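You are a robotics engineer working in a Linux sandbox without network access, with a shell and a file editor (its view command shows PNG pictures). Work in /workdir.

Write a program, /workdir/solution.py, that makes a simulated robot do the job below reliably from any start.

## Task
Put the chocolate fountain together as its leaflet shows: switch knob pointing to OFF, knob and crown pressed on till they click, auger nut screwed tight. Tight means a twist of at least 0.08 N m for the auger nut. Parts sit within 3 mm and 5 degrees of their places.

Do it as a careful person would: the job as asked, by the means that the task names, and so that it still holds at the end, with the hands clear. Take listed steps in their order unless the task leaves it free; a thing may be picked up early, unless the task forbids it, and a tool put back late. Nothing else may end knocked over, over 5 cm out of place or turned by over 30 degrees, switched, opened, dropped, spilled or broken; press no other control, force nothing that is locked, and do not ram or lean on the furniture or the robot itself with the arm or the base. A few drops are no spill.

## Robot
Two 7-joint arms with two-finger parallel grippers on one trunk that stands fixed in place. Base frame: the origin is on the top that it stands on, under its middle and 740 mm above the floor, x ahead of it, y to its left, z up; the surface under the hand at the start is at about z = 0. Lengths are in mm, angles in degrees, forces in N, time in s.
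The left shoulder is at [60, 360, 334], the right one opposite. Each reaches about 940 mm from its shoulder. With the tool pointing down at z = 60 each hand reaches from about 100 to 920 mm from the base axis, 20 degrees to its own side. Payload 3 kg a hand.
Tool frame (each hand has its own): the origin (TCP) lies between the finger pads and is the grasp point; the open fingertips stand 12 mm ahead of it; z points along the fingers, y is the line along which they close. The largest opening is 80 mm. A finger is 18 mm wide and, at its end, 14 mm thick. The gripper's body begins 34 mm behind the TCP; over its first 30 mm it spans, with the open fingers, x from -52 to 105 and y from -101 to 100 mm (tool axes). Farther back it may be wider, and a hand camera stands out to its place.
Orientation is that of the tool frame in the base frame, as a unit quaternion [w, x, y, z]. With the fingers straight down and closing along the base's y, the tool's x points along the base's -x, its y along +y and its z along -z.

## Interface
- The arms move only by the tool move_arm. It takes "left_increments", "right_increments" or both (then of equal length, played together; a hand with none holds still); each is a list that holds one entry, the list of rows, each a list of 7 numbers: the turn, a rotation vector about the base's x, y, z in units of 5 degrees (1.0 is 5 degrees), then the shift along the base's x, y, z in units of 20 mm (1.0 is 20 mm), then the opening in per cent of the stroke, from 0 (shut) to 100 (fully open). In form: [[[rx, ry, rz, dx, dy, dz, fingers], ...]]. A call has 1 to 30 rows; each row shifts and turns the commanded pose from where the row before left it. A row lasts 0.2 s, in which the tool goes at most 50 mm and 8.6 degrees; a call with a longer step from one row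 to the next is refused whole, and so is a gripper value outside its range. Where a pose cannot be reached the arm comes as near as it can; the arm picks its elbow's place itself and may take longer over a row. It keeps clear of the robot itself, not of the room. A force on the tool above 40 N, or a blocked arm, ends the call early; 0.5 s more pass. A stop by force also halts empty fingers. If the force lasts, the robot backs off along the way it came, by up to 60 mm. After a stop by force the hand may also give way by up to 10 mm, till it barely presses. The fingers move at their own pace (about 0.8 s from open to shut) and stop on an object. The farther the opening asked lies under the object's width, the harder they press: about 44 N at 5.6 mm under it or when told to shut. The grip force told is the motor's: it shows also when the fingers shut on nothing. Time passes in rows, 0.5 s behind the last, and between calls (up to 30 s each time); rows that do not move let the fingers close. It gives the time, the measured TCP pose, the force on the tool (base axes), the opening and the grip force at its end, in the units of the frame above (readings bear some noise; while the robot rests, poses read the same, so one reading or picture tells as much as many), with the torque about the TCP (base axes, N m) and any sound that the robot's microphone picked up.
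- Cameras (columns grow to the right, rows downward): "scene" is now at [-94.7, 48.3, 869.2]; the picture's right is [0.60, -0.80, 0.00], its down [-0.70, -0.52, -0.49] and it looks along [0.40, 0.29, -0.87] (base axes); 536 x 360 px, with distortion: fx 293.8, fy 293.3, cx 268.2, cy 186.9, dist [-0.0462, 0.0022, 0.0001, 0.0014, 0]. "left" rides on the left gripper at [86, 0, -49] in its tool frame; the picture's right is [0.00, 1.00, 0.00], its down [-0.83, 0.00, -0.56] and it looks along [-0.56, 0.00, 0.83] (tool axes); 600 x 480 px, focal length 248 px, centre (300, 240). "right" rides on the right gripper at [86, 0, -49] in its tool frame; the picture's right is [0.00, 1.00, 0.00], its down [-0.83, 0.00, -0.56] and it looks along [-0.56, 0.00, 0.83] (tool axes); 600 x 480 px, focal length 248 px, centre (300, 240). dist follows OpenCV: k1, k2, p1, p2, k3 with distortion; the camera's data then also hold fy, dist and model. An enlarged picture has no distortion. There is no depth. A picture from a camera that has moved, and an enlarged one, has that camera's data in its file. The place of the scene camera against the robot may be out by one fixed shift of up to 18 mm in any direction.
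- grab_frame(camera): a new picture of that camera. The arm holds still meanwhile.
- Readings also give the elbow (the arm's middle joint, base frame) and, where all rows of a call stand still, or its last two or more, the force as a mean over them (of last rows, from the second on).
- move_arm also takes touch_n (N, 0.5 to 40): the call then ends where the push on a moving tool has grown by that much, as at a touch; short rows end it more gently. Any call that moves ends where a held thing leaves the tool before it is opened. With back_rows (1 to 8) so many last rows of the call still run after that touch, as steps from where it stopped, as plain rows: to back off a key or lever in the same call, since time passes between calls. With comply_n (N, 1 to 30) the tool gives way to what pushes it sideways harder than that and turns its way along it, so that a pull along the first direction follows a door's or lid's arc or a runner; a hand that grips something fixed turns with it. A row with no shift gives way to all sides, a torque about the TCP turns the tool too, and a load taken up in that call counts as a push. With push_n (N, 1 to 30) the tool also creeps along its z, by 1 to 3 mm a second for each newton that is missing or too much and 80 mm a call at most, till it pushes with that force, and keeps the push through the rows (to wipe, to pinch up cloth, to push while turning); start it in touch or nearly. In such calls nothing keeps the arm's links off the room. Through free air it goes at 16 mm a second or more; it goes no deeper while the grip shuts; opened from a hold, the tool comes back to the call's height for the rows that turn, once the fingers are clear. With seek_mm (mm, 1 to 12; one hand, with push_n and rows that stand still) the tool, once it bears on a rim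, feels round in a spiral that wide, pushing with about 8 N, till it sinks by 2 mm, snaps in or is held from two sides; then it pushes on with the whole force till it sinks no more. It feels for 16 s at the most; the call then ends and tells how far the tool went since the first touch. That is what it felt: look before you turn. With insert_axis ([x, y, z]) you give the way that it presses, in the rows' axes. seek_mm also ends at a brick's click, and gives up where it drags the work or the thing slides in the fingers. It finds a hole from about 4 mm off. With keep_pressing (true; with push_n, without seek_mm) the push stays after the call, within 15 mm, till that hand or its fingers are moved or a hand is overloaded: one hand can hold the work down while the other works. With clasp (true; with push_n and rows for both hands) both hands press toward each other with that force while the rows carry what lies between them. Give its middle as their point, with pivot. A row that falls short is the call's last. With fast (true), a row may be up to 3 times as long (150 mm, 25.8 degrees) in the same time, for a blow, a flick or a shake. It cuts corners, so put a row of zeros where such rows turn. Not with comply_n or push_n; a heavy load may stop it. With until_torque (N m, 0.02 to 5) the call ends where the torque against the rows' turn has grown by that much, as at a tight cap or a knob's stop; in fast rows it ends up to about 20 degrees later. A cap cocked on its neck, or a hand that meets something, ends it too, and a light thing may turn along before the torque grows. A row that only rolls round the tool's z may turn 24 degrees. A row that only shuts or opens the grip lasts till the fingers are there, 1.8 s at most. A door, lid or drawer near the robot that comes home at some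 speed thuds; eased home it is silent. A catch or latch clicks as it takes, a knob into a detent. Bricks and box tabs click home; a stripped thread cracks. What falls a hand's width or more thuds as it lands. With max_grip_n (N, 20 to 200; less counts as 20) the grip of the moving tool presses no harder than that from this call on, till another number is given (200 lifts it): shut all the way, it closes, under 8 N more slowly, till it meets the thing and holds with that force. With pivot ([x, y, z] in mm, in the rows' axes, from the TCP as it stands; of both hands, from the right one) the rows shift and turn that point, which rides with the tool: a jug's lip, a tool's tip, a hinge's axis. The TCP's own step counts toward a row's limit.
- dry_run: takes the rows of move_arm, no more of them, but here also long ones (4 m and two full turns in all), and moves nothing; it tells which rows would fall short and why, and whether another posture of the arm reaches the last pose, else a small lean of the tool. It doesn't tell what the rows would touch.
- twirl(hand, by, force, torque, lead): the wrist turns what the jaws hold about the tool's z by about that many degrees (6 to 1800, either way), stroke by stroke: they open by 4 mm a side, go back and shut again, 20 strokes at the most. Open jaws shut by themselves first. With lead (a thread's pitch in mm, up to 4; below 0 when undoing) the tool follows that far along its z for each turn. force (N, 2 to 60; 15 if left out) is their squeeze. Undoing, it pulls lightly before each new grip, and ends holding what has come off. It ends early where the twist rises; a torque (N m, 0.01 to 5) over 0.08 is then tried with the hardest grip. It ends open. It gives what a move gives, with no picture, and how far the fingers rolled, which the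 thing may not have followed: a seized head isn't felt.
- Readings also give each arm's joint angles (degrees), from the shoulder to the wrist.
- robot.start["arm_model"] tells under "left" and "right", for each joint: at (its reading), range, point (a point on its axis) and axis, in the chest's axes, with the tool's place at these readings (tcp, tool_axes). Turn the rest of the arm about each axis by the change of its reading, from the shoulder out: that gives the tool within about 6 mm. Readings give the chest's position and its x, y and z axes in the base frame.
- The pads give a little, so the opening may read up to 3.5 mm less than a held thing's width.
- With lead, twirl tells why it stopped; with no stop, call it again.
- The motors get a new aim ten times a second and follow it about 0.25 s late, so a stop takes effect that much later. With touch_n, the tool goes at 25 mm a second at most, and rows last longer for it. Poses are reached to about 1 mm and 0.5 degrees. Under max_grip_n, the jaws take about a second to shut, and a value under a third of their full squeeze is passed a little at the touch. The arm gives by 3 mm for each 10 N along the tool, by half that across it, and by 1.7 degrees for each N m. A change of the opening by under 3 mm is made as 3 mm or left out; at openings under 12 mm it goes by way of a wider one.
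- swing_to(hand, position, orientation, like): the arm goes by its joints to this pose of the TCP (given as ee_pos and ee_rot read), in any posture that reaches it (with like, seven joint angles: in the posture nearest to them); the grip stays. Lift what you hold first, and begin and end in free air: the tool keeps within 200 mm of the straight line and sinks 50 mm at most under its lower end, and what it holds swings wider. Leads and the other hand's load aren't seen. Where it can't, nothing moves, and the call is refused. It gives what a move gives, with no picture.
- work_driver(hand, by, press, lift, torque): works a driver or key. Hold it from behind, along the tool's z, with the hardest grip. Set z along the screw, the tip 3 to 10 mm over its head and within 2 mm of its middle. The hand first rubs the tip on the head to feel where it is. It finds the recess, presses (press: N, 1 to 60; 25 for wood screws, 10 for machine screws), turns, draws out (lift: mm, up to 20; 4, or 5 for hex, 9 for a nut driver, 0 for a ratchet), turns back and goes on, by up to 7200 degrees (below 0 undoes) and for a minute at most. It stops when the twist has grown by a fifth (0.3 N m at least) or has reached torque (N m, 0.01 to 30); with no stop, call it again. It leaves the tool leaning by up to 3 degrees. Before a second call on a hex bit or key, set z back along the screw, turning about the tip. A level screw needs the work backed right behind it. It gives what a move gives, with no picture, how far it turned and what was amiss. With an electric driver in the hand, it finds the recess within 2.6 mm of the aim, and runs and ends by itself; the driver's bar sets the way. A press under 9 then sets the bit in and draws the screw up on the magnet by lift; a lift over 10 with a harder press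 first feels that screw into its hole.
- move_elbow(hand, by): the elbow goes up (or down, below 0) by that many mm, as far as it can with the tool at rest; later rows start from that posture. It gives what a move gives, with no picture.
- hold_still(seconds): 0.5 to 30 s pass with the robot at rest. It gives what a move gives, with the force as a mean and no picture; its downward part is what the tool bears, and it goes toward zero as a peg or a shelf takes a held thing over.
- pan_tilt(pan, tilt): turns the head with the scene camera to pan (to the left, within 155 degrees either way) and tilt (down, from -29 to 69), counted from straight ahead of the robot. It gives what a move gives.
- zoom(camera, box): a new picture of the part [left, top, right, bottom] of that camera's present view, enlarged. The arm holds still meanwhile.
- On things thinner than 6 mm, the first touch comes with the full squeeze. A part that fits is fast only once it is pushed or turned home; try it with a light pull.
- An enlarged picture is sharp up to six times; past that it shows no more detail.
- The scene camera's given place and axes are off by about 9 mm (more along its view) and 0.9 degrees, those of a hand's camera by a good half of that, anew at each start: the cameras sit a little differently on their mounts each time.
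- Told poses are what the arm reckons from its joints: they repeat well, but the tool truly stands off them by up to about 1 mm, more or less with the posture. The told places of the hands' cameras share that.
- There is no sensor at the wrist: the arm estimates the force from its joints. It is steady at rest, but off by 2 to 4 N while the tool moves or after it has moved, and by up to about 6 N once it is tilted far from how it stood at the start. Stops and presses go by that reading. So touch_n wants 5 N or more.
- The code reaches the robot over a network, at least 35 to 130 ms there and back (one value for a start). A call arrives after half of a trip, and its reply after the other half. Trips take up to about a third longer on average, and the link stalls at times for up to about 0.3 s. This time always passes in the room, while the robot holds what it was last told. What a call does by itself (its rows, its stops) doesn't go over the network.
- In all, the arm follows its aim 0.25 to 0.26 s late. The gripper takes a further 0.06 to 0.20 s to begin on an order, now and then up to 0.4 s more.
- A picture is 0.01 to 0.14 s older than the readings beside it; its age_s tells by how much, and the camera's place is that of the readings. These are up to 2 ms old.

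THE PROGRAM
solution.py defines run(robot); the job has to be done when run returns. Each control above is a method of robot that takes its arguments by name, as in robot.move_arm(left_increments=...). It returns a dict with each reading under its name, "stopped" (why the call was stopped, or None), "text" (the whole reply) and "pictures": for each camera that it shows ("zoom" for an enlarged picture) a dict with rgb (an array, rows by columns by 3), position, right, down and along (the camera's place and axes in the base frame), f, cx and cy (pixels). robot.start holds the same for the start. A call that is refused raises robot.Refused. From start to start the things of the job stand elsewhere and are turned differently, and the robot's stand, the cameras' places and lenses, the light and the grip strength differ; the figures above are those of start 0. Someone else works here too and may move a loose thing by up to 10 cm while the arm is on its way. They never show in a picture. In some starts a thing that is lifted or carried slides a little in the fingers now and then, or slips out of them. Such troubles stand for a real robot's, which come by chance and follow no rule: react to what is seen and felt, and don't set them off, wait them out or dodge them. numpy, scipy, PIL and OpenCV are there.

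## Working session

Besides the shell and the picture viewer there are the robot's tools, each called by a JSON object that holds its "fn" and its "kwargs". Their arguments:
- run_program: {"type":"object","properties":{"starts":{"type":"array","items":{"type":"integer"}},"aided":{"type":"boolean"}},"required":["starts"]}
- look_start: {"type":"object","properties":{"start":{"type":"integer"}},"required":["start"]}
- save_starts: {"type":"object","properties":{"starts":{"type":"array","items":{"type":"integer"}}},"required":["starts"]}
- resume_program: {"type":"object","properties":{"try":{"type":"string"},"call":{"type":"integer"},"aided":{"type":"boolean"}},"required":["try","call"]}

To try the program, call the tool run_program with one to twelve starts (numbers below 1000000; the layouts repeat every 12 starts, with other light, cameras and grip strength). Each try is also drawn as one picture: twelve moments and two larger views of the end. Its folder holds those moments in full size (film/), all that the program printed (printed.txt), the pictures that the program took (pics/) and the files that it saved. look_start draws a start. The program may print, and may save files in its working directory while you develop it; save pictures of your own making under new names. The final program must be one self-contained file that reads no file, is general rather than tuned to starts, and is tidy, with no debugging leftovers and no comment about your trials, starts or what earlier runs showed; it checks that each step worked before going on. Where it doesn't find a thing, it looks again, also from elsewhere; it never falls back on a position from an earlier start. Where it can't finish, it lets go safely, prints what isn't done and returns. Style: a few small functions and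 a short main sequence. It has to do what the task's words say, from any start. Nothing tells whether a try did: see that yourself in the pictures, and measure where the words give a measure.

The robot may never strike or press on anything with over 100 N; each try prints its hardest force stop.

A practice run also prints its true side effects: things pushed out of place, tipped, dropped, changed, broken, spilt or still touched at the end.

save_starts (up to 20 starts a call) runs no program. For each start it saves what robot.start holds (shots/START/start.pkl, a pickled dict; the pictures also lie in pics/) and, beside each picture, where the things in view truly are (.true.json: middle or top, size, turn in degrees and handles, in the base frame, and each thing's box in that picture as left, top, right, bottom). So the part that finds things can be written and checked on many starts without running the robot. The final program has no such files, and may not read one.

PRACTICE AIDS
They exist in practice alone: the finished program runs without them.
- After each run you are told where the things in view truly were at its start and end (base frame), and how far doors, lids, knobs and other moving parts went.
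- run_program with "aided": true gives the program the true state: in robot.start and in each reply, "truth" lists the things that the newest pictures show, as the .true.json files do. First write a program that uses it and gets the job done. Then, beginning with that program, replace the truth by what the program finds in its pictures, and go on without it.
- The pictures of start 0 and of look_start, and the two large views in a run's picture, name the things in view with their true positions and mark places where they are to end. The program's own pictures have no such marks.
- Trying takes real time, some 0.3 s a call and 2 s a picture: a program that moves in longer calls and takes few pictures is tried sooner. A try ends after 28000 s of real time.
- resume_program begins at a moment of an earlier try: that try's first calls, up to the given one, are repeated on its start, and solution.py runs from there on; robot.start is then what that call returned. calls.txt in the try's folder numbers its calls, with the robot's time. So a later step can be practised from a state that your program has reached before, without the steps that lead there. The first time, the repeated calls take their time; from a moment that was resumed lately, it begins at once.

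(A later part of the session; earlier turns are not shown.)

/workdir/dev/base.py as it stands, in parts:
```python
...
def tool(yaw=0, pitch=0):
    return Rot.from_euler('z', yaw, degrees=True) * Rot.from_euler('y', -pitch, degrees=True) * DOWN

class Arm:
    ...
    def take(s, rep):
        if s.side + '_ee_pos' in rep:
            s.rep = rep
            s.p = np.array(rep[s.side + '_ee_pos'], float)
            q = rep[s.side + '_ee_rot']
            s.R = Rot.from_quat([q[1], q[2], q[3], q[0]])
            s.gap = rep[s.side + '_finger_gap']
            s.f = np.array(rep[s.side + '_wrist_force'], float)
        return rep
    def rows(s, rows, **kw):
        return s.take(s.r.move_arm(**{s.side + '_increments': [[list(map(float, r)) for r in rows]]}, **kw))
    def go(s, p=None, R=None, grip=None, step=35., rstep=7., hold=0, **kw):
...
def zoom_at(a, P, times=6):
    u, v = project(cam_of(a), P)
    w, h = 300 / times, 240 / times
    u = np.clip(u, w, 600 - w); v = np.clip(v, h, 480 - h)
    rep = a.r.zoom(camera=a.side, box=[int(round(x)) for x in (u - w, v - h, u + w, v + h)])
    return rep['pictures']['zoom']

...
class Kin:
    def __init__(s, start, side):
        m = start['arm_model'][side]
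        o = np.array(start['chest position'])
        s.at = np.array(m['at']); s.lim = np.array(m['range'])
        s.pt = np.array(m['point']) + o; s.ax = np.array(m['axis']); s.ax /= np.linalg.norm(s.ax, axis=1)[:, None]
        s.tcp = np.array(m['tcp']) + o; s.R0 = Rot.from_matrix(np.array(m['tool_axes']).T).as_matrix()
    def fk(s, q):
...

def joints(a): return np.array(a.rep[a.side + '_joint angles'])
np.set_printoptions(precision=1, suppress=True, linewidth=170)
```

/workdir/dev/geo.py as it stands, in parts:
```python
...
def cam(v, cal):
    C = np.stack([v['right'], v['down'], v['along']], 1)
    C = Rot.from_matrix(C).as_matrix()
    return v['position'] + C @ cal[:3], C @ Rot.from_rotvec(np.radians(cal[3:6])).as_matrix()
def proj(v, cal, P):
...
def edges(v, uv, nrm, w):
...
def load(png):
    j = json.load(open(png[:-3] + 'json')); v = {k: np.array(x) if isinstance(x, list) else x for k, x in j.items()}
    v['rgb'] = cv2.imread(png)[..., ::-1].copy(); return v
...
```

```bash
cd /workdir
mkdir -p src; cat > src/1_geometry.py <<'E'
"""Assemble the chocolate fountain in the order of its leaflet.

Every part is found with the hand cameras by fitting its outline to pictures, gripped from above,
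measured again in the hand, fed onto its seat with a force limit, and checked there by eye.
The left arm builds; a part that it cannot grip upright is first set down where it can.
Lengths are in mm and angles in degrees; poses are 4 x 4 matrices in the base frame.
"""
from dataclasses import dataclass
from itertools import product

import cv2
import numpy as np
from numpy.linalg import inv, norm
from scipy.optimize import least_squares
from scipy.sparse.csgraph import dijkstra
from scipy.spatial.transform import Rotation


class Stuck(Exception):
    """A step did not work out."""


# ---------------------------------------------------------------- poses

def shift(x=0., y=0., z=0.):
    pose = np.eye(4)
    pose[:3, 3] = x, y, z
    return pose


def turn(x=0., y=0., z=0.):
    pose = np.eye(4)
    pose[:3, :3] = Rotation.from_rotvec([x, y, z], degrees=True).as_matrix()
    return pose


def nudges(steps):
    """Poses for rows of (shift x, y, z, turn x, y, z)."""
    steps = np.asarray(steps, float)
    poses = np.zeros(steps.shape[:-1] + (4, 4)) + np.eye(4)
    poses[..., :3, :3] = Rotation.from_rotvec(steps[..., 3:], degrees=True).as_matrix()
    poses[..., :3, 3] = steps[..., :3]
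    return poses


def apply(poses, points):
    return points @ np.swapaxes(poses[..., :3, :3], -1, -2) + poses[..., None, :3, 3]


def difference(start, end):
    """The shift and the rotation vector, in base axes, that lead from one pose to another."""
    spin = Rotation.from_matrix(end[..., :3, :3] @ np.swapaxes(start[..., :3, :3], -1, -2))
    return end[..., :3, 3] - start[..., :3, 3], spin.as_rotvec(degrees=True)


def yaw_of(pose):
    return np.degrees(np.arctan2(pose[1, 0], pose[0, 0]))


def tilt_of(pose):
    return np.degrees(np.arccos(np.clip(pose[2, 2], -1, 1)))


def pointing_down(heading=0., lean=0.):
    """The tool's turn with its camera facing `heading` and the fingers swung that way by `lean`."""
    return turn(z=heading) @ turn(y=-lean) @ turn(y=180)


E
cat > src/2_parts.py <<'E'
# ---------------------------------------------------------------- the parts
# A part's frame has its origin in the middle of its underside, with z up.

def polar(radius, angle):
    return radius * np.cos(np.radians(angle)), radius * np.sin(np.radians(angle))


def curve(points):
    """An edge along these points. An edge is a function of the eye's place: points and tangents."""
    points = np.array(points, float)
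    tangents = np.diff(points, axis=0)
    return lambda eye: ((points[1:] + points[:-1]) / 2, tangents / norm(tangents, axis=1, keepdims=True))


def line(start, end, count=8):
    return curve(np.linspace(start, end, count + 1))


def circle(radius, z, at=(0, 0)):
    count = int(12 + 1.5 * radius)
    x, y = polar(radius / np.cos(np.pi / count), np.linspace(0, 360, count + 1))
    return curve(np.c_[x + at[0], y + at[1], np.full_like(x, z)])


def flanks(radius, low, high, at=(0, 0)):
    """The two outlines of an upright cylinder."""
    def edge(eye):
        away = eye[:2] - at
        half = np.arccos(min(1., radius / norm(away)))
        angles = np.degrees(np.arctan2(away[1], away[0]) + np.array([-half, half]))
        heights = np.linspace(low, high, int(3 + (high - low) / 2.5))
        points = np.array([[*np.add(at, polar(radius, a)), z] for a in angles for z in heights])
        return points, np.tile([0., 0., 1.], (len(points), 1))
    return edge


def solid(low, high, outer, inner=0., at=(0, 0)):
    """An upright tube; a pair of radii (at the foot, at the top) makes it conical."""
    return [*at, low, high, *np.broadcast_to(outer, 2), *np.broadcast_to(inner, 2)]


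@dataclass(eq=False)
class Part:
    name: str
    radius: float
    height: float
    edges: list             # what is fitted to pictures
    solids: list            # what hides edges and is in the hand's way
    marks: list = ()        # edges that tell how it is turned
    period: float = 0       # it fits again after this turn; 0 if it fits at any turn
    grip_z: float = 0       # height of the TCP when gripped
    width: float = 0        # where it is gripped
    seat_z: float = 0       # height of its underside when mounted
    travel: float = 0       # how far above its seat it is still free


def tier(name, bore, skirt, height, seat_z, travel):
    collar = bore + 3.6
    return Part(name, skirt, height,
                [circle(bore, height), circle(skirt, 0.2), flanks(collar, height - 8, height - 1.5)],
                [solid(height - 12, height, collar, bore), solid(0, height - 10, (skirt, collar), (skirt - 3, bore))],
                grip_z=height + 3.5, width=2 * collar, seat_z=seat_z, travel=travel)


SWITCH = (102., 0.)
PINS = [polar(37, angle) for angle in (0, 120, 240)]

BASE = Part('base', 75, 80,
            [circle(50, 52), flanks(15.9, 54, 63), circle(15.9, 52)],
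            [solid(0, 52, (75, 64)), solid(52, 66, 16), solid(66, 80, 3), solid(0, 26, 48, at=(92, 0)),
             solid(26, 37, 3, at=SWITCH)],
            [circle(2.2, 37, SWITCH)], 360)
KNOB = Part('switch knob', 14, 17,
            [circle(13, 17), circle(14, 0), flanks(14, 1, 10)],
            [solid(0, 17, (14, 13))],
            [], 360, grip_z=14.5, width=28, seat_z=27, travel=11)
BASIN = Part('basin', 80, 44,
             [circle(16.4, 12), circle(47.1, 3), circle(77.5, 44), flanks(20, 4, 10)],
             [solid(0, 12, 20, 16.4), solid(0, 3, 47, 16.4), solid(2, 34, (48, 80), (46, 77.5)),
              solid(34, 44, 80, 77.5)] + [solid(3, 15, 3, at=pin) for pin in PINS],
             [edge for pin in PINS for edge in (circle(2, 15, pin), flanks(3, 4, 13, pin))], 120,
             grip_z=16.5, width=40, seat_z=52, travel=29)
AUGER = Part('auger', 12, 134,
             [flanks(5, 107, 124), circle(2, 134), flanks(2.8, 126, 132), flanks(9, 1, 14), circle(9, 0)],
             [solid(0, 16, 9), solid(18, 104, 11), solid(16, 125, 5), solid(125, 134, (3, 2))],
             [], 90, grip_z=121, width=10, seat_z=66, travel=15)
STAND = Part('drying stand', 28, 24, [circle(27, 12), circle(28, 0)], [solid(0, 12, 28), solid(12, 24, 3)])
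TOWER = Part('tower', 43.5, 130,
             [circle(13.5, 130), flanks(16, 104, 128), flanks(19.5, 80, 100), flanks(23, 56, 76),
              flanks(26.5, 24, 52)],
             [solid(102, 130, 16, 13.5), solid(78, 102, 19.5, 13.5), solid(54, 78, 23, 13.5),
              solid(20, 54, 26.5, 13.5)] + [solid(0, 13, 6.5, 3.5, pin) for pin in PINS],
             [edge for pin in PINS for edge in (circle(3.5, 13, pin), circle(6.3, 13, pin))], 120,
             grip_z=118, width=32, seat_z=55, travel=146)
LARGE = tier('large tier', 23.4, 60, 26, 95, 106)
MEDIUM = tier('medium tier', 19.9, 49, 25, 120, 81)
SMALL = tier('small tier', 16.4, 38, 24, 145, 56)
CROWN = Part('crown', 20.5, 18,
             [circle(17.5, 18), circle(5.7, 14), flanks(20.5, 11, 17), circle(20, 0)],
             [solid(0, 18, 20.3, 17.5), solid(8, 11, 18, 13.5), solid(8, 14, 8.7, 5.7)],
             grip_z=17, width=41, seat_z=177, travel=24)
NUT = Part('auger nut', 12, 24,
           [circle(11, 24), flanks(11.8, 14, 22), flanks(8, 1, 10), circle(8, 0)],
           [solid(0, 12, 8), solid(12, 24, (12, 11))],
           grip_z=25, width=24, seat_z=191, travel=10)
STEPS = [KNOB, BASIN, AUGER, TOWER, LARGE, MEDIUM, SMALL, CROWN, NUT]


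E
cat > src/3_arm.py <<'E'
# ---------------------------------------------------------------- an arm

HAND = np.array([[0, y, z, r] for y in (-80, -40, 0, 40, 80) for z, r in ((-56, 23), (-85, 29))]
                + [[-34, 0, -66, 22], [92, 0, -56, 18], [58, 0, -78, 12], [0, 0, -130, 46], [0, 0, -180, 48],
                   [0, -65, -125, 26], [0, 65, -125, 26]], float)
LEAFLETS = 488., 54.        # the leaflets' stands: x of their foot, and their slope
NEIGHBOUR = 45., 150.       # the next job's things lie right of this y and are up to this high


class Arm:
    """One arm: its readings, its kinematics, and its simple moves."""

    def __init__(self, robot, side):
        self.robot, self.side = robot, side
        model, chest = robot.start['arm_model'][side], np.array(robot.start['chest position'])
        self.zero, self.limits = np.array(model['at']), np.array(model['range'])
        self.points, self.axes = np.array(model['point']) + chest, np.array(model['axis'])
        self.tool = shift(*model['tcp'] + chest)
        self.tool[:3, :3] = Rotation.from_matrix(np.transpose(model['tool_axes'])).as_matrix()
        self.read(robot.start)
        self.aim, self.opening = self.pose, 80.
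        self.mount = inv(self.pose) @ camera_pose(robot.start['pictures'][side])
        self.correction = np.eye(4)     # from the camera's told pose to its true one
        self.part, self.held = None, None       # what the hand holds, and its pose in the tool frame

    def read(self, reply):
        w, x, y, z = reply[self.side + '_ee_rot']
        self.pose = shift(*reply[self.side + '_ee_pos'])
        self.pose[:3, :3] = Rotation.from_quat([x, y, z, w]).as_matrix()
        self.joints = np.array(reply[self.side + '_joint angles'])
        self.force = np.array(reply[self.side + '_wrist_force'])
        self.gap = reply[self.side + '_finger_gap']
        return reply

    def links(self, postures):
        """For each posture: the tool's pose, and a point on each joint's axis and its direction."""
        link = np.tile(np.eye(4), (len(postures), 1, 1))
        points, axes = [], []
        for point, axis, angles in zip(self.points, self.axes, (postures - self.zero).T):
            points.append(apply(link, point[None])[:, 0])
            axes.append(link[:, :3, :3] @ axis)
            link = link @ shift(*point) @ nudges(np.outer(angles, [0, 0, 0, *axis])) @ shift(*-point)
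        return link @ self.tool, np.stack(points, 1), np.stack(axes, 1)

    def solve(self, poses, postures, rounds=35):
        """Inverse kinematics from these starting postures; also tells which of them arrived."""
        low, high = self.limits[:, 0] + 3, self.limits[:, 1] - 3
        for _ in range(rounds):
            tools, points, axes = self.links(postures)
            offset, spin = difference(tools, poses)
            error = np.c_[offset / 200, np.radians(spin)]
            slopes = np.concatenate([np.cross(axes, tools[:, None, :3, 3] - points) / 200, axes], 2)
            for _ in range(2):
                stiffness = slopes.transpose(0, 2, 1) @ slopes + 1e-3 * np.eye(6)
                step = np.degrees(slopes @ np.linalg.solve(stiffness, error[..., None]))[..., 0]
                slopes[np.where(step < 0, postures <= low, postures >= high)] = 0
            step *= 25 / np.maximum(25, np.abs(step).max(1, keepdims=True))
            postures = np.clip(postures + step, low, high)
        return postures, norm(error, axis=1) < 2e-3

    def balls(self, postures):
        """The arm as balls (x, y, z, radius): its fixed end, and its wrist, hand, fingers and load."""
        tools, points, axes = self.links(postures)
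        shoulder, elbow, wrist = points[:, 0], points[:, 3], points[:, 5]
        forearm = axes[:, 4] * np.sign(np.sum(axes[:, 4] * (elbow - wrist), 1, keepdims=True))
        upper = [(shoulder - [0, 0, drop], radius) for drop, radius in ((0, 60), (70, 60), (140, 58), (205, 60),
                                                                        (255, 66), (300, 72))]
        upper += [(shoulder + side * 72 * axes[:, 1], 60) for side in (-1, 1)]
        upper += [(shoulder + share * (elbow - shoulder), 66) for share in (0.35, 0.7)]
        upper += [(elbow + side * 50 * axes[:, 3], 60) for side in (-1, 1)]
        lower = [(wrist + along * forearm, 58) for along in (0, 90, 180, 270)] + [(points[:, 6] * 0 + apply(tools, np.array([[0, 0, -235.]]))[:, 0], 48)]
        lower += [(wrist + side * 60 * axes[:, 5], 48) for side in (-1, 1)]
        carried = [[0, side * (self.opening / 2 + 10), z, 11] for side in (-1, 1) for z in (1, -20)]
        if self.part:
            size = min(self.part.radius, self.part.height / 2)
            rim = [(*polar(self.part.radius - size, a), z) for a in range(0, 360, 45)
                   for z in np.linspace(size, self.part.height - size, 3)]
            carried += [[*point, size] for point in apply(self.held, np.unique(np.round(rim), axis=0))]
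        hand = np.r_[HAND, carried]

        def stack(balls):
            return np.stack([np.c_[centre, np.full(len(centre), radius)] for centre, radius in balls], 1)
        on_tool = np.dstack([apply(tools, hand[:, :3]), np.tile(hand[:, 3], (len(tools), 1))])
        return stack(upper), np.concatenate([stack(lower), on_tool], 1)

    def rows(self, pose, speed, settle):
        offset, spin = difference(self.aim, pose)
        count = int(max(1, np.ceil(norm(offset) / (0.2 * speed)), np.ceil(norm(spin) / min(8, speed / 8))))
        fingers = self.opening / 0.8
        return [[*spin / count / 5, *offset / count / 20, fingers]] * count + [[0.] * 6 + [fingers]] * settle

    def send(self, rows, **options):
        rows = [[float(value) for value in row] for row in rows]
        return self.read(self.robot.move_arm(**{self.side + '_increments': [rows]}, **options))

    def move(self, pose, speed=120., settle=0, **options):
        """Go straight to a pose; returns the last reply."""
        rows = self.rows(pose, speed, settle)
        for first in range(0, len(rows), 30):
            reply = self.send(rows[first:first + 30], **options)
            if reply['stopped']:
                self.aim = self.pose
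                return reply
        self.aim = pose
        return reply

    def can_move(self, pose):
        rows = [[float(value) for value in row] for row in self.rows(pose, 240, 0)]
        return 'short' not in self.robot.dry_run(**{self.side + '_increments': [rows]})['text']

    def swing(self, pose, posture):
        x, y, z, w = Rotation.from_matrix(pose[:3, :3]).as_quat().tolist()
        reply = self.read(self.robot.swing_to(hand=self.side, position=pose[:3, 3].tolist(),
                                              orientation=[w, x, y, z], like=posture.tolist()))
        self.aim = self.pose if reply['stopped'] else pose
        return reply

    def fingers(self, opening, **options):
        self.opening = opening
        return self.send([[0] * 6 + [opening / 0.8]], **options)


# ---------------------------------------------------------------- planning

def ball_gaps(these, those):
    """For each posture, the least distance between two sets of balls."""
    distances = norm(these[:, :, None, :3] - those[:, None, :, :3], axis=3)
    return (distances - these[:, :, None, 3] - those[:, None, :, 3]).min((1, 2))


def clearance(cell, arm, postures, ignore=()):
    """For each posture, how far the arm and its load stay from everything else, and from the table."""
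    upper, lower = arm.balls(postures)
    x, y, z, radius = np.moveaxis(lower, 2, 0)
    foot, slope = LEAFLETS[0], np.radians(LEAFLETS[1])
    gaps = [np.maximum((foot - x) * np.sin(slope) + z * np.cos(slope), z - 280) - radius,
            np.maximum(y - NEIGHBOUR[0], z - NEIGHBOUR[1]) - radius]
    for part, pose in cell.where.items():
        if part not in ignore and part is not arm.part:
            for at_x, at_y, _, top, foot_radius, top_radius, *_ in part.solids:
                px, py, pz = apply(pose, np.array([[at_x, at_y, top]]))[0]
                beside = np.hypot(x - px, y - py) - max(foot_radius, top_radius)
                gaps.append(np.hypot(np.maximum(beside, 0), np.maximum(z - pz, 0)) - radius)
    other = cell.left if arm is cell.right else cell.right
    others = np.concatenate(other.balls(other.joints[None]), 1)
    column = np.array([[[0, 0, height, 60.] for height in range(0, 800, 80)]])
    body = len(HAND) + 7
    gap = np.min([np.min(gaps, (0, 2)), ball_gaps(np.concatenate([upper[:, 8:], lower], 1), np.concatenate([others, column], 1)),
                  ball_gaps(lower[:, 4:], upper[:, :8]), (z - radius)[:, :body].min(1) - 10], 0)
    return gap, (z - radius).min(1)


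def plan(cell, arm, options, ignore=()):
    """Rank options, each a chain of tool poses that the arm is to pass in one posture.

    Returns (cost, index of the option, postures along its chain) for those that are possible, best first.
    """
    options = np.array(options)
    shapes = [[0, 0, 0, 140, 0, 40], [-60, -50, 75, 160, 60, 55], [60, -50, -75, 160, -60, 55],
              [-15, 14, 30, 160, 135, -10], [15, 14, -30, 160, -135, -10]]
    which = np.repeat(np.arange(len(options)), 2 * len(shapes) + 1)
    seeds = np.tile([shape + [last] for shape in shapes for last in (-135, 45)] + [arm.joints], (len(options), 1))
    away = options[which, 0, :2, 3] - arm.points[0, :2]
    facing = np.degrees(np.arctan2(away[:, 1], away[:, 0])) * arm.axes[0, 2]
    seeds[:, 0] += np.where(np.all(seeds == arm.joints, 1), 0, facing)
    chain, cost = seeds[:, None], np.zeros(len(which))
    for step in range(options.shape[1]):
        postures, arrived = arm.solve(options[which, step], chain[:, -1], 20 if step else 35)
        gap = clearance(cell, arm, postures, ignore)[0]
        slack = np.minimum(postures - arm.limits[:, 0], arm.limits[:, 1] - postures).min(1)
        cost += (3 * np.maximum(0, 30 - gap) + 6 * np.maximum(0, 12 - slack)) / options.shape[1]
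        good = arrived & (gap > 2) & (arm.links(postures)[1][:, 3, 2] > 330)
        if step:
            good &= np.abs(postures - chain[:, -1]).max(1) < 70
        chain, cost, which = np.concatenate([chain, postures[:, None]], 1)[good], cost[good], which[good]
        if not good.any():
            return []
    cost += 0.15 * np.abs(chain[:, -1] - arm.joints).max(1) + 0.2 * np.abs(chain[:, 1, [2, 4]]).sum(1)
    return [(cost[i], which[i], chain[i, 1:]) for i in np.argsort(cost)]


def route(cell, arm, goal, rng):
    """Postures by which the arm gets to `goal`, keeping clear and high: a lazy roadmap search."""
    ends = np.array([arm.joints, goal])
    share = rng.uniform(0, 1, (90, 1)).round(1)
    between = ends[0] + share * (ends[1] - ends[0])
    tools = arm.links(between)[0]
    tools[:, :3, 3] += rng.uniform([-90, -90, 0], [120, 90, 250], (len(tools), 3)) * rng.uniform(0.2, 1.2, share.shape)
    nodes = np.r_[ends, arm.solve(tools, between, 6)[0]]
    least = min(8, clearance(cell, arm, ends)[0].min() - 1.5)
    costs = np.abs(nodes[:, None] - nodes).max(2) + 40
    known = np.zeros(costs.shape, bool)
    for _ in range(250):
        lengths, before = dijkstra(costs, indices=0, return_predecessors=True)
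        if np.isinf(lengths[1]):
            break
        path = [1]
        while path[0]:
            path.insert(0, before[path[0]])
        fresh = [(a, b) for a, b in zip(path, path[1:]) if not known[a, b]]
        if not fresh:
            return nodes[path[1:]]
        for a, b in fresh:
            postures = np.linspace(nodes[a], nodes[b], 20)
            gap, lowest = clearance(cell, arm, postures)
            tools = arm.links(postures)[0]
            length = norm(np.diff(tools[:, :3, 3], axis=0), axis=1).sum()
            risk = np.maximum(0, 1 - gap / 45) + 0.4 * np.maximum(0, 1 - lowest / 150)
            possible = gap.min() > least and lowest.min() > 5 and tools[:, 2, 2].max() < -0.6
            costs[a, b] = costs[b, a] = costs[a, b] + length * (0.1 + risk.mean()) if possible else np.inf
            known[a, b] = known[b, a] = True
    raise Stuck('no clear way for the arm')


def travel(cell, arm, pose, posture):
    """Take the arm to a pose, in this posture, by a clear way."""
    for _ in range(4):
        try:
            way = route(cell, arm, posture, cell.rng)
            for via, stop in zip(way, [*arm.links(way)[0][:-1], pose]):
                if arm.swing(stop, via)['stopped']:
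                    raise Interrupted(f'the {arm.side} arm was stopped on its way')
            return
        except Interrupted:
            raise
        except (Stuck, cell.robot.Refused) as why:
            print('route', why)
            continue
    raise Stuck(f'the {arm.side} arm finds no way')


class Interrupted(Stuck):
    pass


def reach(cell, arm, options, ignore=()):
    """Go to the last pose of the best of these chains (see plan); returns which chain it is."""
    for _, index, postures in plan(cell, arm, options, ignore)[:6]:
        try:
            travel(cell, arm, options[index][-1], postures[-1])
        except Interrupted:
            raise
        except Stuck:
            continue
        if len(postures) == 1 or arm.can_move(options[index][0]):
            return index
    raise Stuck(f'the {arm.side} arm cannot reach the place')


E
cat > src/4_vision.py <<'E'
# ---------------------------------------------------------------- seeing

def camera_pose(picture):
    pose = shift(*picture['position'])
    pose[:3, :3] = Rotation.from_matrix(np.c_[picture['right'], picture['down'], picture['along']]).as_matrix()
    return pose


class View:
    """A picture of a hand camera, with the hand's pose and the picture's edges."""

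    def __init__(self, arm, picture):
        self.told = camera_pose(picture)
        self.camera, self.tool, self.gap = self.told @ arm.correction, self.told @ inv(arm.mount), arm.gap
        self.focal, self.centre = picture['f'], np.array([picture['cx'], picture['cy']]) - 0.5
        self.image = cv2.GaussianBlur(np.sqrt(picture['rgb'].astype(np.float32) * 255), (0, 0), 0.8)
        dx, dy = (cv2.Sobel(self.image, -1, *order) / 8 for order in ((1, 0), (0, 1)))
        power = (dx * dx + dy * dy).sum(2)
        self.noise = np.sqrt(np.median(power))
        doubled = np.dstack([(dx * dx - dy * dy).sum(2), 2 * (dx * dy).sum(2)])
        self.edges = doubled / (power + (1 + 3 * self.noise) ** 2)[..., None]      # direction, at twice its angle

    def project(self, points, camera=None):
        local = apply(inv(self.camera if camera is None else camera), points)
        return self.centre + self.focal * local[..., :2] / np.maximum(local[..., 2:], 1)

    def normals(self, points, tangents):
        along = self.project(points + 0.1 * tangents) - self.project(points)
        return along[..., ::-1] * [1, -1] / (norm(along, axis=-1, keepdims=True) + 1e-9)

    def inside(self, pixels):
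        return np.all((pixels > 4) & (pixels < np.array(self.image.shape[1::-1]) - 5), -1)

    def behind_hand(self, rays):
        x, y, z = np.abs(apply(inv(self.tool), rays)).T[:2].tolist() + [apply(inv(self.tool), rays)[..., 2].T]
        x, y = np.array(x), np.array(y) - self.gap / 2
        return ((x < 11) & (y > -1) & (y < 16) & (z < 13.5) | (x < 13) & (y > 3) & (y < 29) & (z < -5)
                | (x < 25) & (z < -32)).any(0)

    def outline(self, part, pose, edges, scene):
        """The points and tangents of these edges that the camera can see, in the part's frame."""
        eye = self.camera[:3, 3]
        points, tangents = map(np.concatenate, zip(*(edge((inv(pose) @ self.camera)[:3, 3]) for edge in edges)))
        placed = apply(pose, points)
        sight = eye - placed
        rays = placed[:, None] + np.geomspace(0.003, 0.9, 150)[:, None] * sight[:, None]
        hidden = self.behind_hand(rays) | ~self.inside(self.project(placed))
        for other, other_pose in {**scene, part: pose}.items():
            x, y, z = np.moveaxis(apply(inv(other_pose), rays), 2, 0)
            grow = -0.3 if other is part else 0.3
            for at_x, at_y, low, high, out0, out1, in0, in1 in other.solids:
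                radius, share = np.hypot(x - at_x, y - at_y), (z - low) / (high - low)
                hidden |= ((z > low + 0.2) & (z < high - 0.2) & (radius < out0 + share * (out1 - out0) + grow)
                           & (radius > (in0 + share * (in1 - in0) - grow if in0 else -1))).any(1)
        return points[~hidden], tangents[~hidden]

    def match(self, poses, points, tangents, blur):
        """For each pose, how well the picture's edges run along the outline."""
        field = cv2.GaussianBlur(self.edges, (0, 0), blur)
        placed = apply(poses, points)
        nx, ny = np.moveaxis(self.normals(placed, tangents @ np.swapaxes(poses[:, :3, :3], 1, 2)), 2, 0)
        found = sample(field, self.project(placed))
        return (found[..., 0] * (nx * nx - ny * ny) + found[..., 1] * 2 * nx * ny).mean(1)

    def snap(self, points, tangents, reach):
        """For each point of an outline: the strongest edge across it, its normal, and whether there is one."""
        pixels, normals = self.project(points), self.normals(points, tangents)
        steps = np.arange(-reach - 1, reach + 1.1, 0.5)
        profile = sample(self.image, pixels[:, None] + steps[:, None] * normals[:, None], cv2.INTER_CUBIC)
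        slope = norm(profile[:, 2:] - profile[:, :-2], axis=2)
        peaks = np.where((slope[:, 1:-1] >= slope[:, :-2]) & (slope[:, 1:-1] >= slope[:, 2:]), slope[:, 1:-1], 0)
        best, each = (peaks * (1 - 0.5 * np.abs(steps[2:-2]) / reach)).argmax(1), np.arange(len(points))
        before, peak, after = (slope[each, best + k] for k in range(3))
        offset = steps[2:-2][best] + np.clip(0.25 * (before - after) / (before - 2 * peak + after - 1e-6), -0.5, 0.5)
        return pixels + offset[:, None] * normals, normals, peaks[each, best] > 0.8 + 2 * self.noise


def sample(image, pixels, how=cv2.INTER_LINEAR):
    pixels = pixels.astype(np.float32)
    return np.concatenate([cv2.remap(image, block[..., 0], block[..., 1], how)
                           for block in np.array_split(pixels, len(pixels) // 30000 + 1)])


def look(arm, point=None, radius=None):
    """Take a picture: the whole view, or enlarged so that it just shows a ball of this radius."""
    if point is None:
        return View(arm, arm.robot.grab_frame(camera=arm.side)['pictures'][arm.side])
    lens = arm.robot.start['pictures'][arm.side]
    size = np.array(lens['rgb'].shape[1::-1]) / 2
    local = apply(inv(arm.pose @ arm.mount @ arm.correction), np.array([point], float))[0]
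    half = size * np.clip(lens['f'] * radius / local[2] / size[1], 1 / 6, 1)
    middle = np.clip(size + lens['f'] * local[:2] / local[2], half, 2 * size - half)
    box = np.r_[middle - half, middle + half].round().astype(int).tolist()
    return View(arm, arm.robot.zoom(camera=arm.side, box=box)['pictures']['zoom'])


def search(view, part, pose, edges, ranges, scene, pivot=np.eye(4)):
    """Coarse-to-fine search for the pose within these ranges (shifts and turns at the pivot)."""
    ranges = np.array(ranges, float)
    free = ranges > 0
    frame, back = pose @ pivot, inv(pivot)
    points, tangents = view.outline(part, pose, edges, scene)
    if len(points) < 8:
        return pose
    lever = np.radians(norm(apply(back, points), axis=1).mean())
    spacing = max(0.5, (np.prod((2 * ranges * ([1] * 3 + [lever] * 3))[free]) / 2500) ** (1 / free.sum()))
    unit = free / np.array([1] * 3 + [lever] * 3)
    counts = (ranges / spacing * ([1] * 3 + [lever] * 3)).round()
    steps = np.array(list(product(*(np.arange(-n, n + 1) for n in counts)))) * unit * spacing
    around = np.array(list(product(*((-1, 0, 1) if f else (0,) for f in free)))) * unit
    scale = view.focal / norm(apply(pose, points) - view.camera[:3, 3], axis=1).mean()
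    while True:
        scores = view.match(frame @ nudges(steps) @ back, points, tangents, max(0.7, 0.4 * spacing * scale))
        best = steps[np.argsort(-scores)[:12]]
        if spacing * scale < 1.5:
            return frame @ nudges(best[0]) @ back
        spacing /= 2
        steps = np.unique((best[:, None] + around * spacing).reshape(-1, 6).round(4), axis=0)


def adjust(views, part, pose, edges, leeway, scene, pivot=np.eye(4), camera_leeway=(0,) * 6, reaches=(4, 2.5)):
    """Least-squares fit of a pose, and maybe of the camera's mount, to the edges in the views.

    The leeways tell how far each shift and turn may plausibly go. Returns the pose, the camera's
    correction, and the share of the outline that lies on edges in the worst view.
    """
    leeway, cameras = np.r_[leeway, camera_leeway].astype(float), [view.camera for view in views]

    def unpack(values):
        steps = np.zeros(12)
        steps[leeway > 0] = values * leeway[leeway > 0]
        return pose @ pivot @ nudges(steps[:6]) @ inv(pivot), nudges(steps[6:])

    def misfits(values):
        moved, correction = unpack(values)
        return [np.where(seen, ((view.project(apply(moved, points), camera @ correction) - pixels) * normals).sum(1), 9)
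                for view, camera, (points, pixels, normals, seen) in zip(views, cameras, found)]

    values = np.zeros(np.count_nonzero(leeway))
    for reach in reaches:
        moved, correction = unpack(values)
        found = []
        for view, camera in zip(views, cameras):
            view.camera = camera @ correction
            points, tangents = view.outline(part, moved, edges, scene)
            if len(points) < 8:
                return pose, np.eye(4), 0.
            found.append((points, *view.snap(apply(moved, points), tangents @ moved[:3, :3].T, reach)))
        values = least_squares(lambda v: np.concatenate(misfits(v) + [v]), values, loss='cauchy', f_scale=reach / 3).x
    return *unpack(values), min(np.mean(np.abs(misfit) < 1.5) for misfit in misfits(values))


E
echo ok
```

```text
ok
```

```bash
cd /workdir && ls . src dev runs && cat src/1_geometry.py src/2_parts.py
```

```text
.:
dev
pics
runs
shots
solution.py
src
start0
v

dev:
base.py
e1.py
e2.py
e3.py
e4.py
e5.py
e6.py
g1.py
g2.py
geo.py
kin.py
mont.py

runs:
002_start1
003_start2
004_start2
005_start2
006_start2
007_start2
008_start2

src:
1_geometry.py
2_parts.py
3_arm.py
4_vision.py
"""Assemble the chocolate fountain in the order of its leaflet.

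Every part is found with the hand cameras by fitting its outline to pictures, gripped from above,
measured again in the hand, fed onto its seat with a force limit, and checked there by eye.
The left arm builds; a part that it cannot grip upright is first set down where it can.
Lengths are in mm and angles in degrees; poses are 4 x 4 matrices in the base frame.
"""
from dataclasses import dataclass
from itertools import product

import cv2
import numpy as np
from numpy.linalg import inv, norm
from scipy.optimize import least_squares
from scipy.sparse.csgraph import dijkstra
from scipy.spatial.transform import Rotation


class Stuck(Exception):
    """A step did not work out."""


# ---------------------------------------------------------------- poses

def shift(x=0., y=0., z=0.):
    pose = np.eye(4)
    pose[:3, 3] = x, y, z
    return pose


def turn(x=0., y=0., z=0.):
    pose = np.eye(4)
    pose[:3, :3] = Rotation.from_rotvec([x, y, z], degrees=True).as_matrix()
    return pose


def nudges(steps):
    """Poses for rows of (shift x, y, z, turn x, y, z)."""
    steps = np.asarray(steps, float)
    poses = np.zeros(steps.shape[:-1] + (4, 4)) + np.eye(4)
    poses[..., :3, :3] = Rotation.from_rotvec(steps[..., 3:], degrees=True).as_matrix()
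    poses[..., :3, 3] = steps[..., :3]
    return poses


def apply(poses, points):
    return points @ np.swapaxes(poses[..., :3, :3], -1, -2) + poses[..., None, :3, 3]


def difference(start, end):
    """The shift and the rotation vector, in base axes, that lead from one pose to another."""
    spin = Rotation.from_matrix(end[..., :3, :3] @ np.swapaxes(start[..., :3, :3], -1, -2))
    return end[..., :3, 3] - start[..., :3, 3], spin.as_rotvec(degrees=True)


def yaw_of(pose):
    return np.degrees(np.arctan2(pose[1, 0], pose[0, 0]))


def tilt_of(pose):
    return np.degrees(np.arccos(np.clip(pose[2, 2], -1, 1)))


def pointing_down(heading=0., lean=0.):
    """The tool's turn with its camera facing `heading` and the fingers swung that way by `lean`."""
    return turn(z=heading) @ turn(y=-lean) @ turn(y=180)


# ---------------------------------------------------------------- the parts
# A part's frame has its origin in the middle of its underside, with z up.

def polar(radius, angle):
    return radius * np.cos(np.radians(angle)), radius * np.sin(np.radians(angle))


def curve(points):
    """An edge along these points. An edge is a function of the eye's place: points and tangents."""
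    points = np.array(points, float)
    tangents = np.diff(points, axis=0)
    return lambda eye: ((points[1:] + points[:-1]) / 2, tangents / norm(tangents, axis=1, keepdims=True))


def line(start, end, count=8):
    return curve(np.linspace(start, end, count + 1))


def circle(radius, z, at=(0, 0)):
    count = int(12 + 1.5 * radius)
    x, y = polar(radius / np.cos(np.pi / count), np.linspace(0, 360, count + 1))
    return curve(np.c_[x + at[0], y + at[1], np.full_like(x, z)])


def flanks(radius, low, high, at=(0, 0)):
    """The two outlines of an upright cylinder."""
    def edge(eye):
        away = eye[:2] - at
        half = np.arccos(min(1., radius / norm(away)))
        angles = np.degrees(np.arctan2(away[1], away[0]) + np.array([-half, half]))
        heights = np.linspace(low, high, int(3 + (high - low) / 2.5))
        points = np.array([[*np.add(at, polar(radius, a)), z] for a in angles for z in heights])
        return points, np.tile([0., 0., 1.], (len(points), 1))
    return edge


def solid(low, high, outer, inner=0., at=(0, 0)):
    """An upright tube; a pair of radii (at the foot, at the top) makes it conical."""
    return [*at, low, high, *np.broadcast_to(outer, 2), *np.broadcast_to(inner, 2)]


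@dataclass(eq=False)
class Part:
    name: str
    radius: float
    height: float
    edges: list             # what is fitted to pictures
    solids: list            # what hides edges and is in the hand's way
    marks: list = ()        # edges that tell how it is turned
    period: float = 0       # it fits again after this turn; 0 if it fits at any turn
    grip_z: float = 0       # height of the TCP when gripped
    width: float = 0        # where it is gripped
    seat_z: float = 0       # height of its underside when mounted
    travel: float = 0       # how far above its seat it is still free


def tier(name, bore, skirt, height, seat_z, travel):
    collar = bore + 3.6
    return Part(name, skirt, height,
                [circle(bore, height), circle(skirt, 0.2), flanks(collar, height - 8, height - 1.5)],
                [solid(height - 12, height, collar, bore), solid(0, height - 10, (skirt, collar), (skirt - 3, bore))],
                grip_z=height + 3.5, width=2 * collar, seat_z=seat_z, travel=travel)


SWITCH = (102., 0.)
PINS = [polar(37, angle) for angle in (0, 120, 240)]

BASE = Part('base', 75, 80,
            [circle(50, 52), flanks(15.9, 54, 63), circle(15.9, 52)],
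            [solid(0, 52, (75, 64)), solid(52, 66, 16), solid(66, 80, 3), solid(0, 26, 48, at=(92, 0)),
             solid(26, 37, 3, at=SWITCH)],
            [circle(2.2, 37, SWITCH)], 360)
KNOB = Part('switch knob', 14, 17,
            [circle(13, 17), circle(14, 0), flanks(14, 1, 10)],
            [solid(0, 17, (14, 13))],
            [], 360, grip_z=14.5, width=28, seat_z=27, travel=11)
BASIN = Part('basin', 80, 44,
             [circle(16.4, 12), circle(47.1, 3), circle(77.5, 44), flanks(20, 4, 10)],
             [solid(0, 12, 20, 16.4), solid(0, 3, 47, 16.4), solid(2, 34, (48, 80), (46, 77.5)),
              solid(34, 44, 80, 77.5)] + [solid(3, 15, 3, at=pin) for pin in PINS],
             [edge for pin in PINS for edge in (circle(2, 15, pin), flanks(3, 4, 13, pin))], 120,
             grip_z=16.5, width=40, seat_z=52, travel=29)
AUGER = Part('auger', 12, 134,
             [flanks(5, 107, 124), circle(2, 134), flanks(2.8, 126, 132), flanks(9, 1, 14), circle(9, 0)],
             [solid(0, 16, 9), solid(18, 104, 11), solid(16, 125, 5), solid(125, 134, (3, 2))],
             [], 90, grip_z=121, width=10, seat_z=66, travel=15)
STAND = Part('drying stand', 28, 24, [circle(27, 12), circle(28, 0)], [solid(0, 12, 28), solid(12, 24, 3)])
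TOWER = Part('tower', 43.5, 130,
             [circle(13.5, 130), flanks(16, 104, 128), flanks(19.5, 80, 100), flanks(23, 56, 76),
              flanks(26.5, 24, 52)],
             [solid(102, 130, 16, 13.5), solid(78, 102, 19.5, 13.5), solid(54, 78, 23, 13.5),
              solid(20, 54, 26.5, 13.5)] + [solid(0, 13, 6.5, 3.5, pin) for pin in PINS],
             [edge for pin in PINS for edge in (circle(3.5, 13, pin), circle(6.3, 13, pin))], 120,
             grip_z=118, width=32, seat_z=55, travel=146)
LARGE = tier('large tier', 23.4, 60, 26, 95, 106)
MEDIUM = tier('medium tier', 19.9, 49, 25, 120, 81)
SMALL = tier('small tier', 16.4, 38, 24, 145, 56)
CROWN = Part('crown', 20.5, 18,
             [circle(17.5, 18), circle(5.7, 14), flanks(20.5, 11, 17), circle(20, 0)],
             [solid(0, 18, 20.3, 17.5), solid(8, 11, 18, 13.5), solid(8, 14, 8.7, 5.7)],
             grip_z=17, width=41, seat_z=177, travel=24)
NUT = Part('auger nut', 12, 24,
           [circle(11, 24), flanks(11.8, 14, 22), flanks(8, 1, 10), circle(8, 0)],
           [solid(0, 12, 8), solid(12, 24, (12, 11))],
           grip_z=25, width=24, seat_z=191, travel=10)
STEPS = [KNOB, BASIN, AUGER, TOWER, LARGE, MEDIUM, SMALL, CROWN, NUT]
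```

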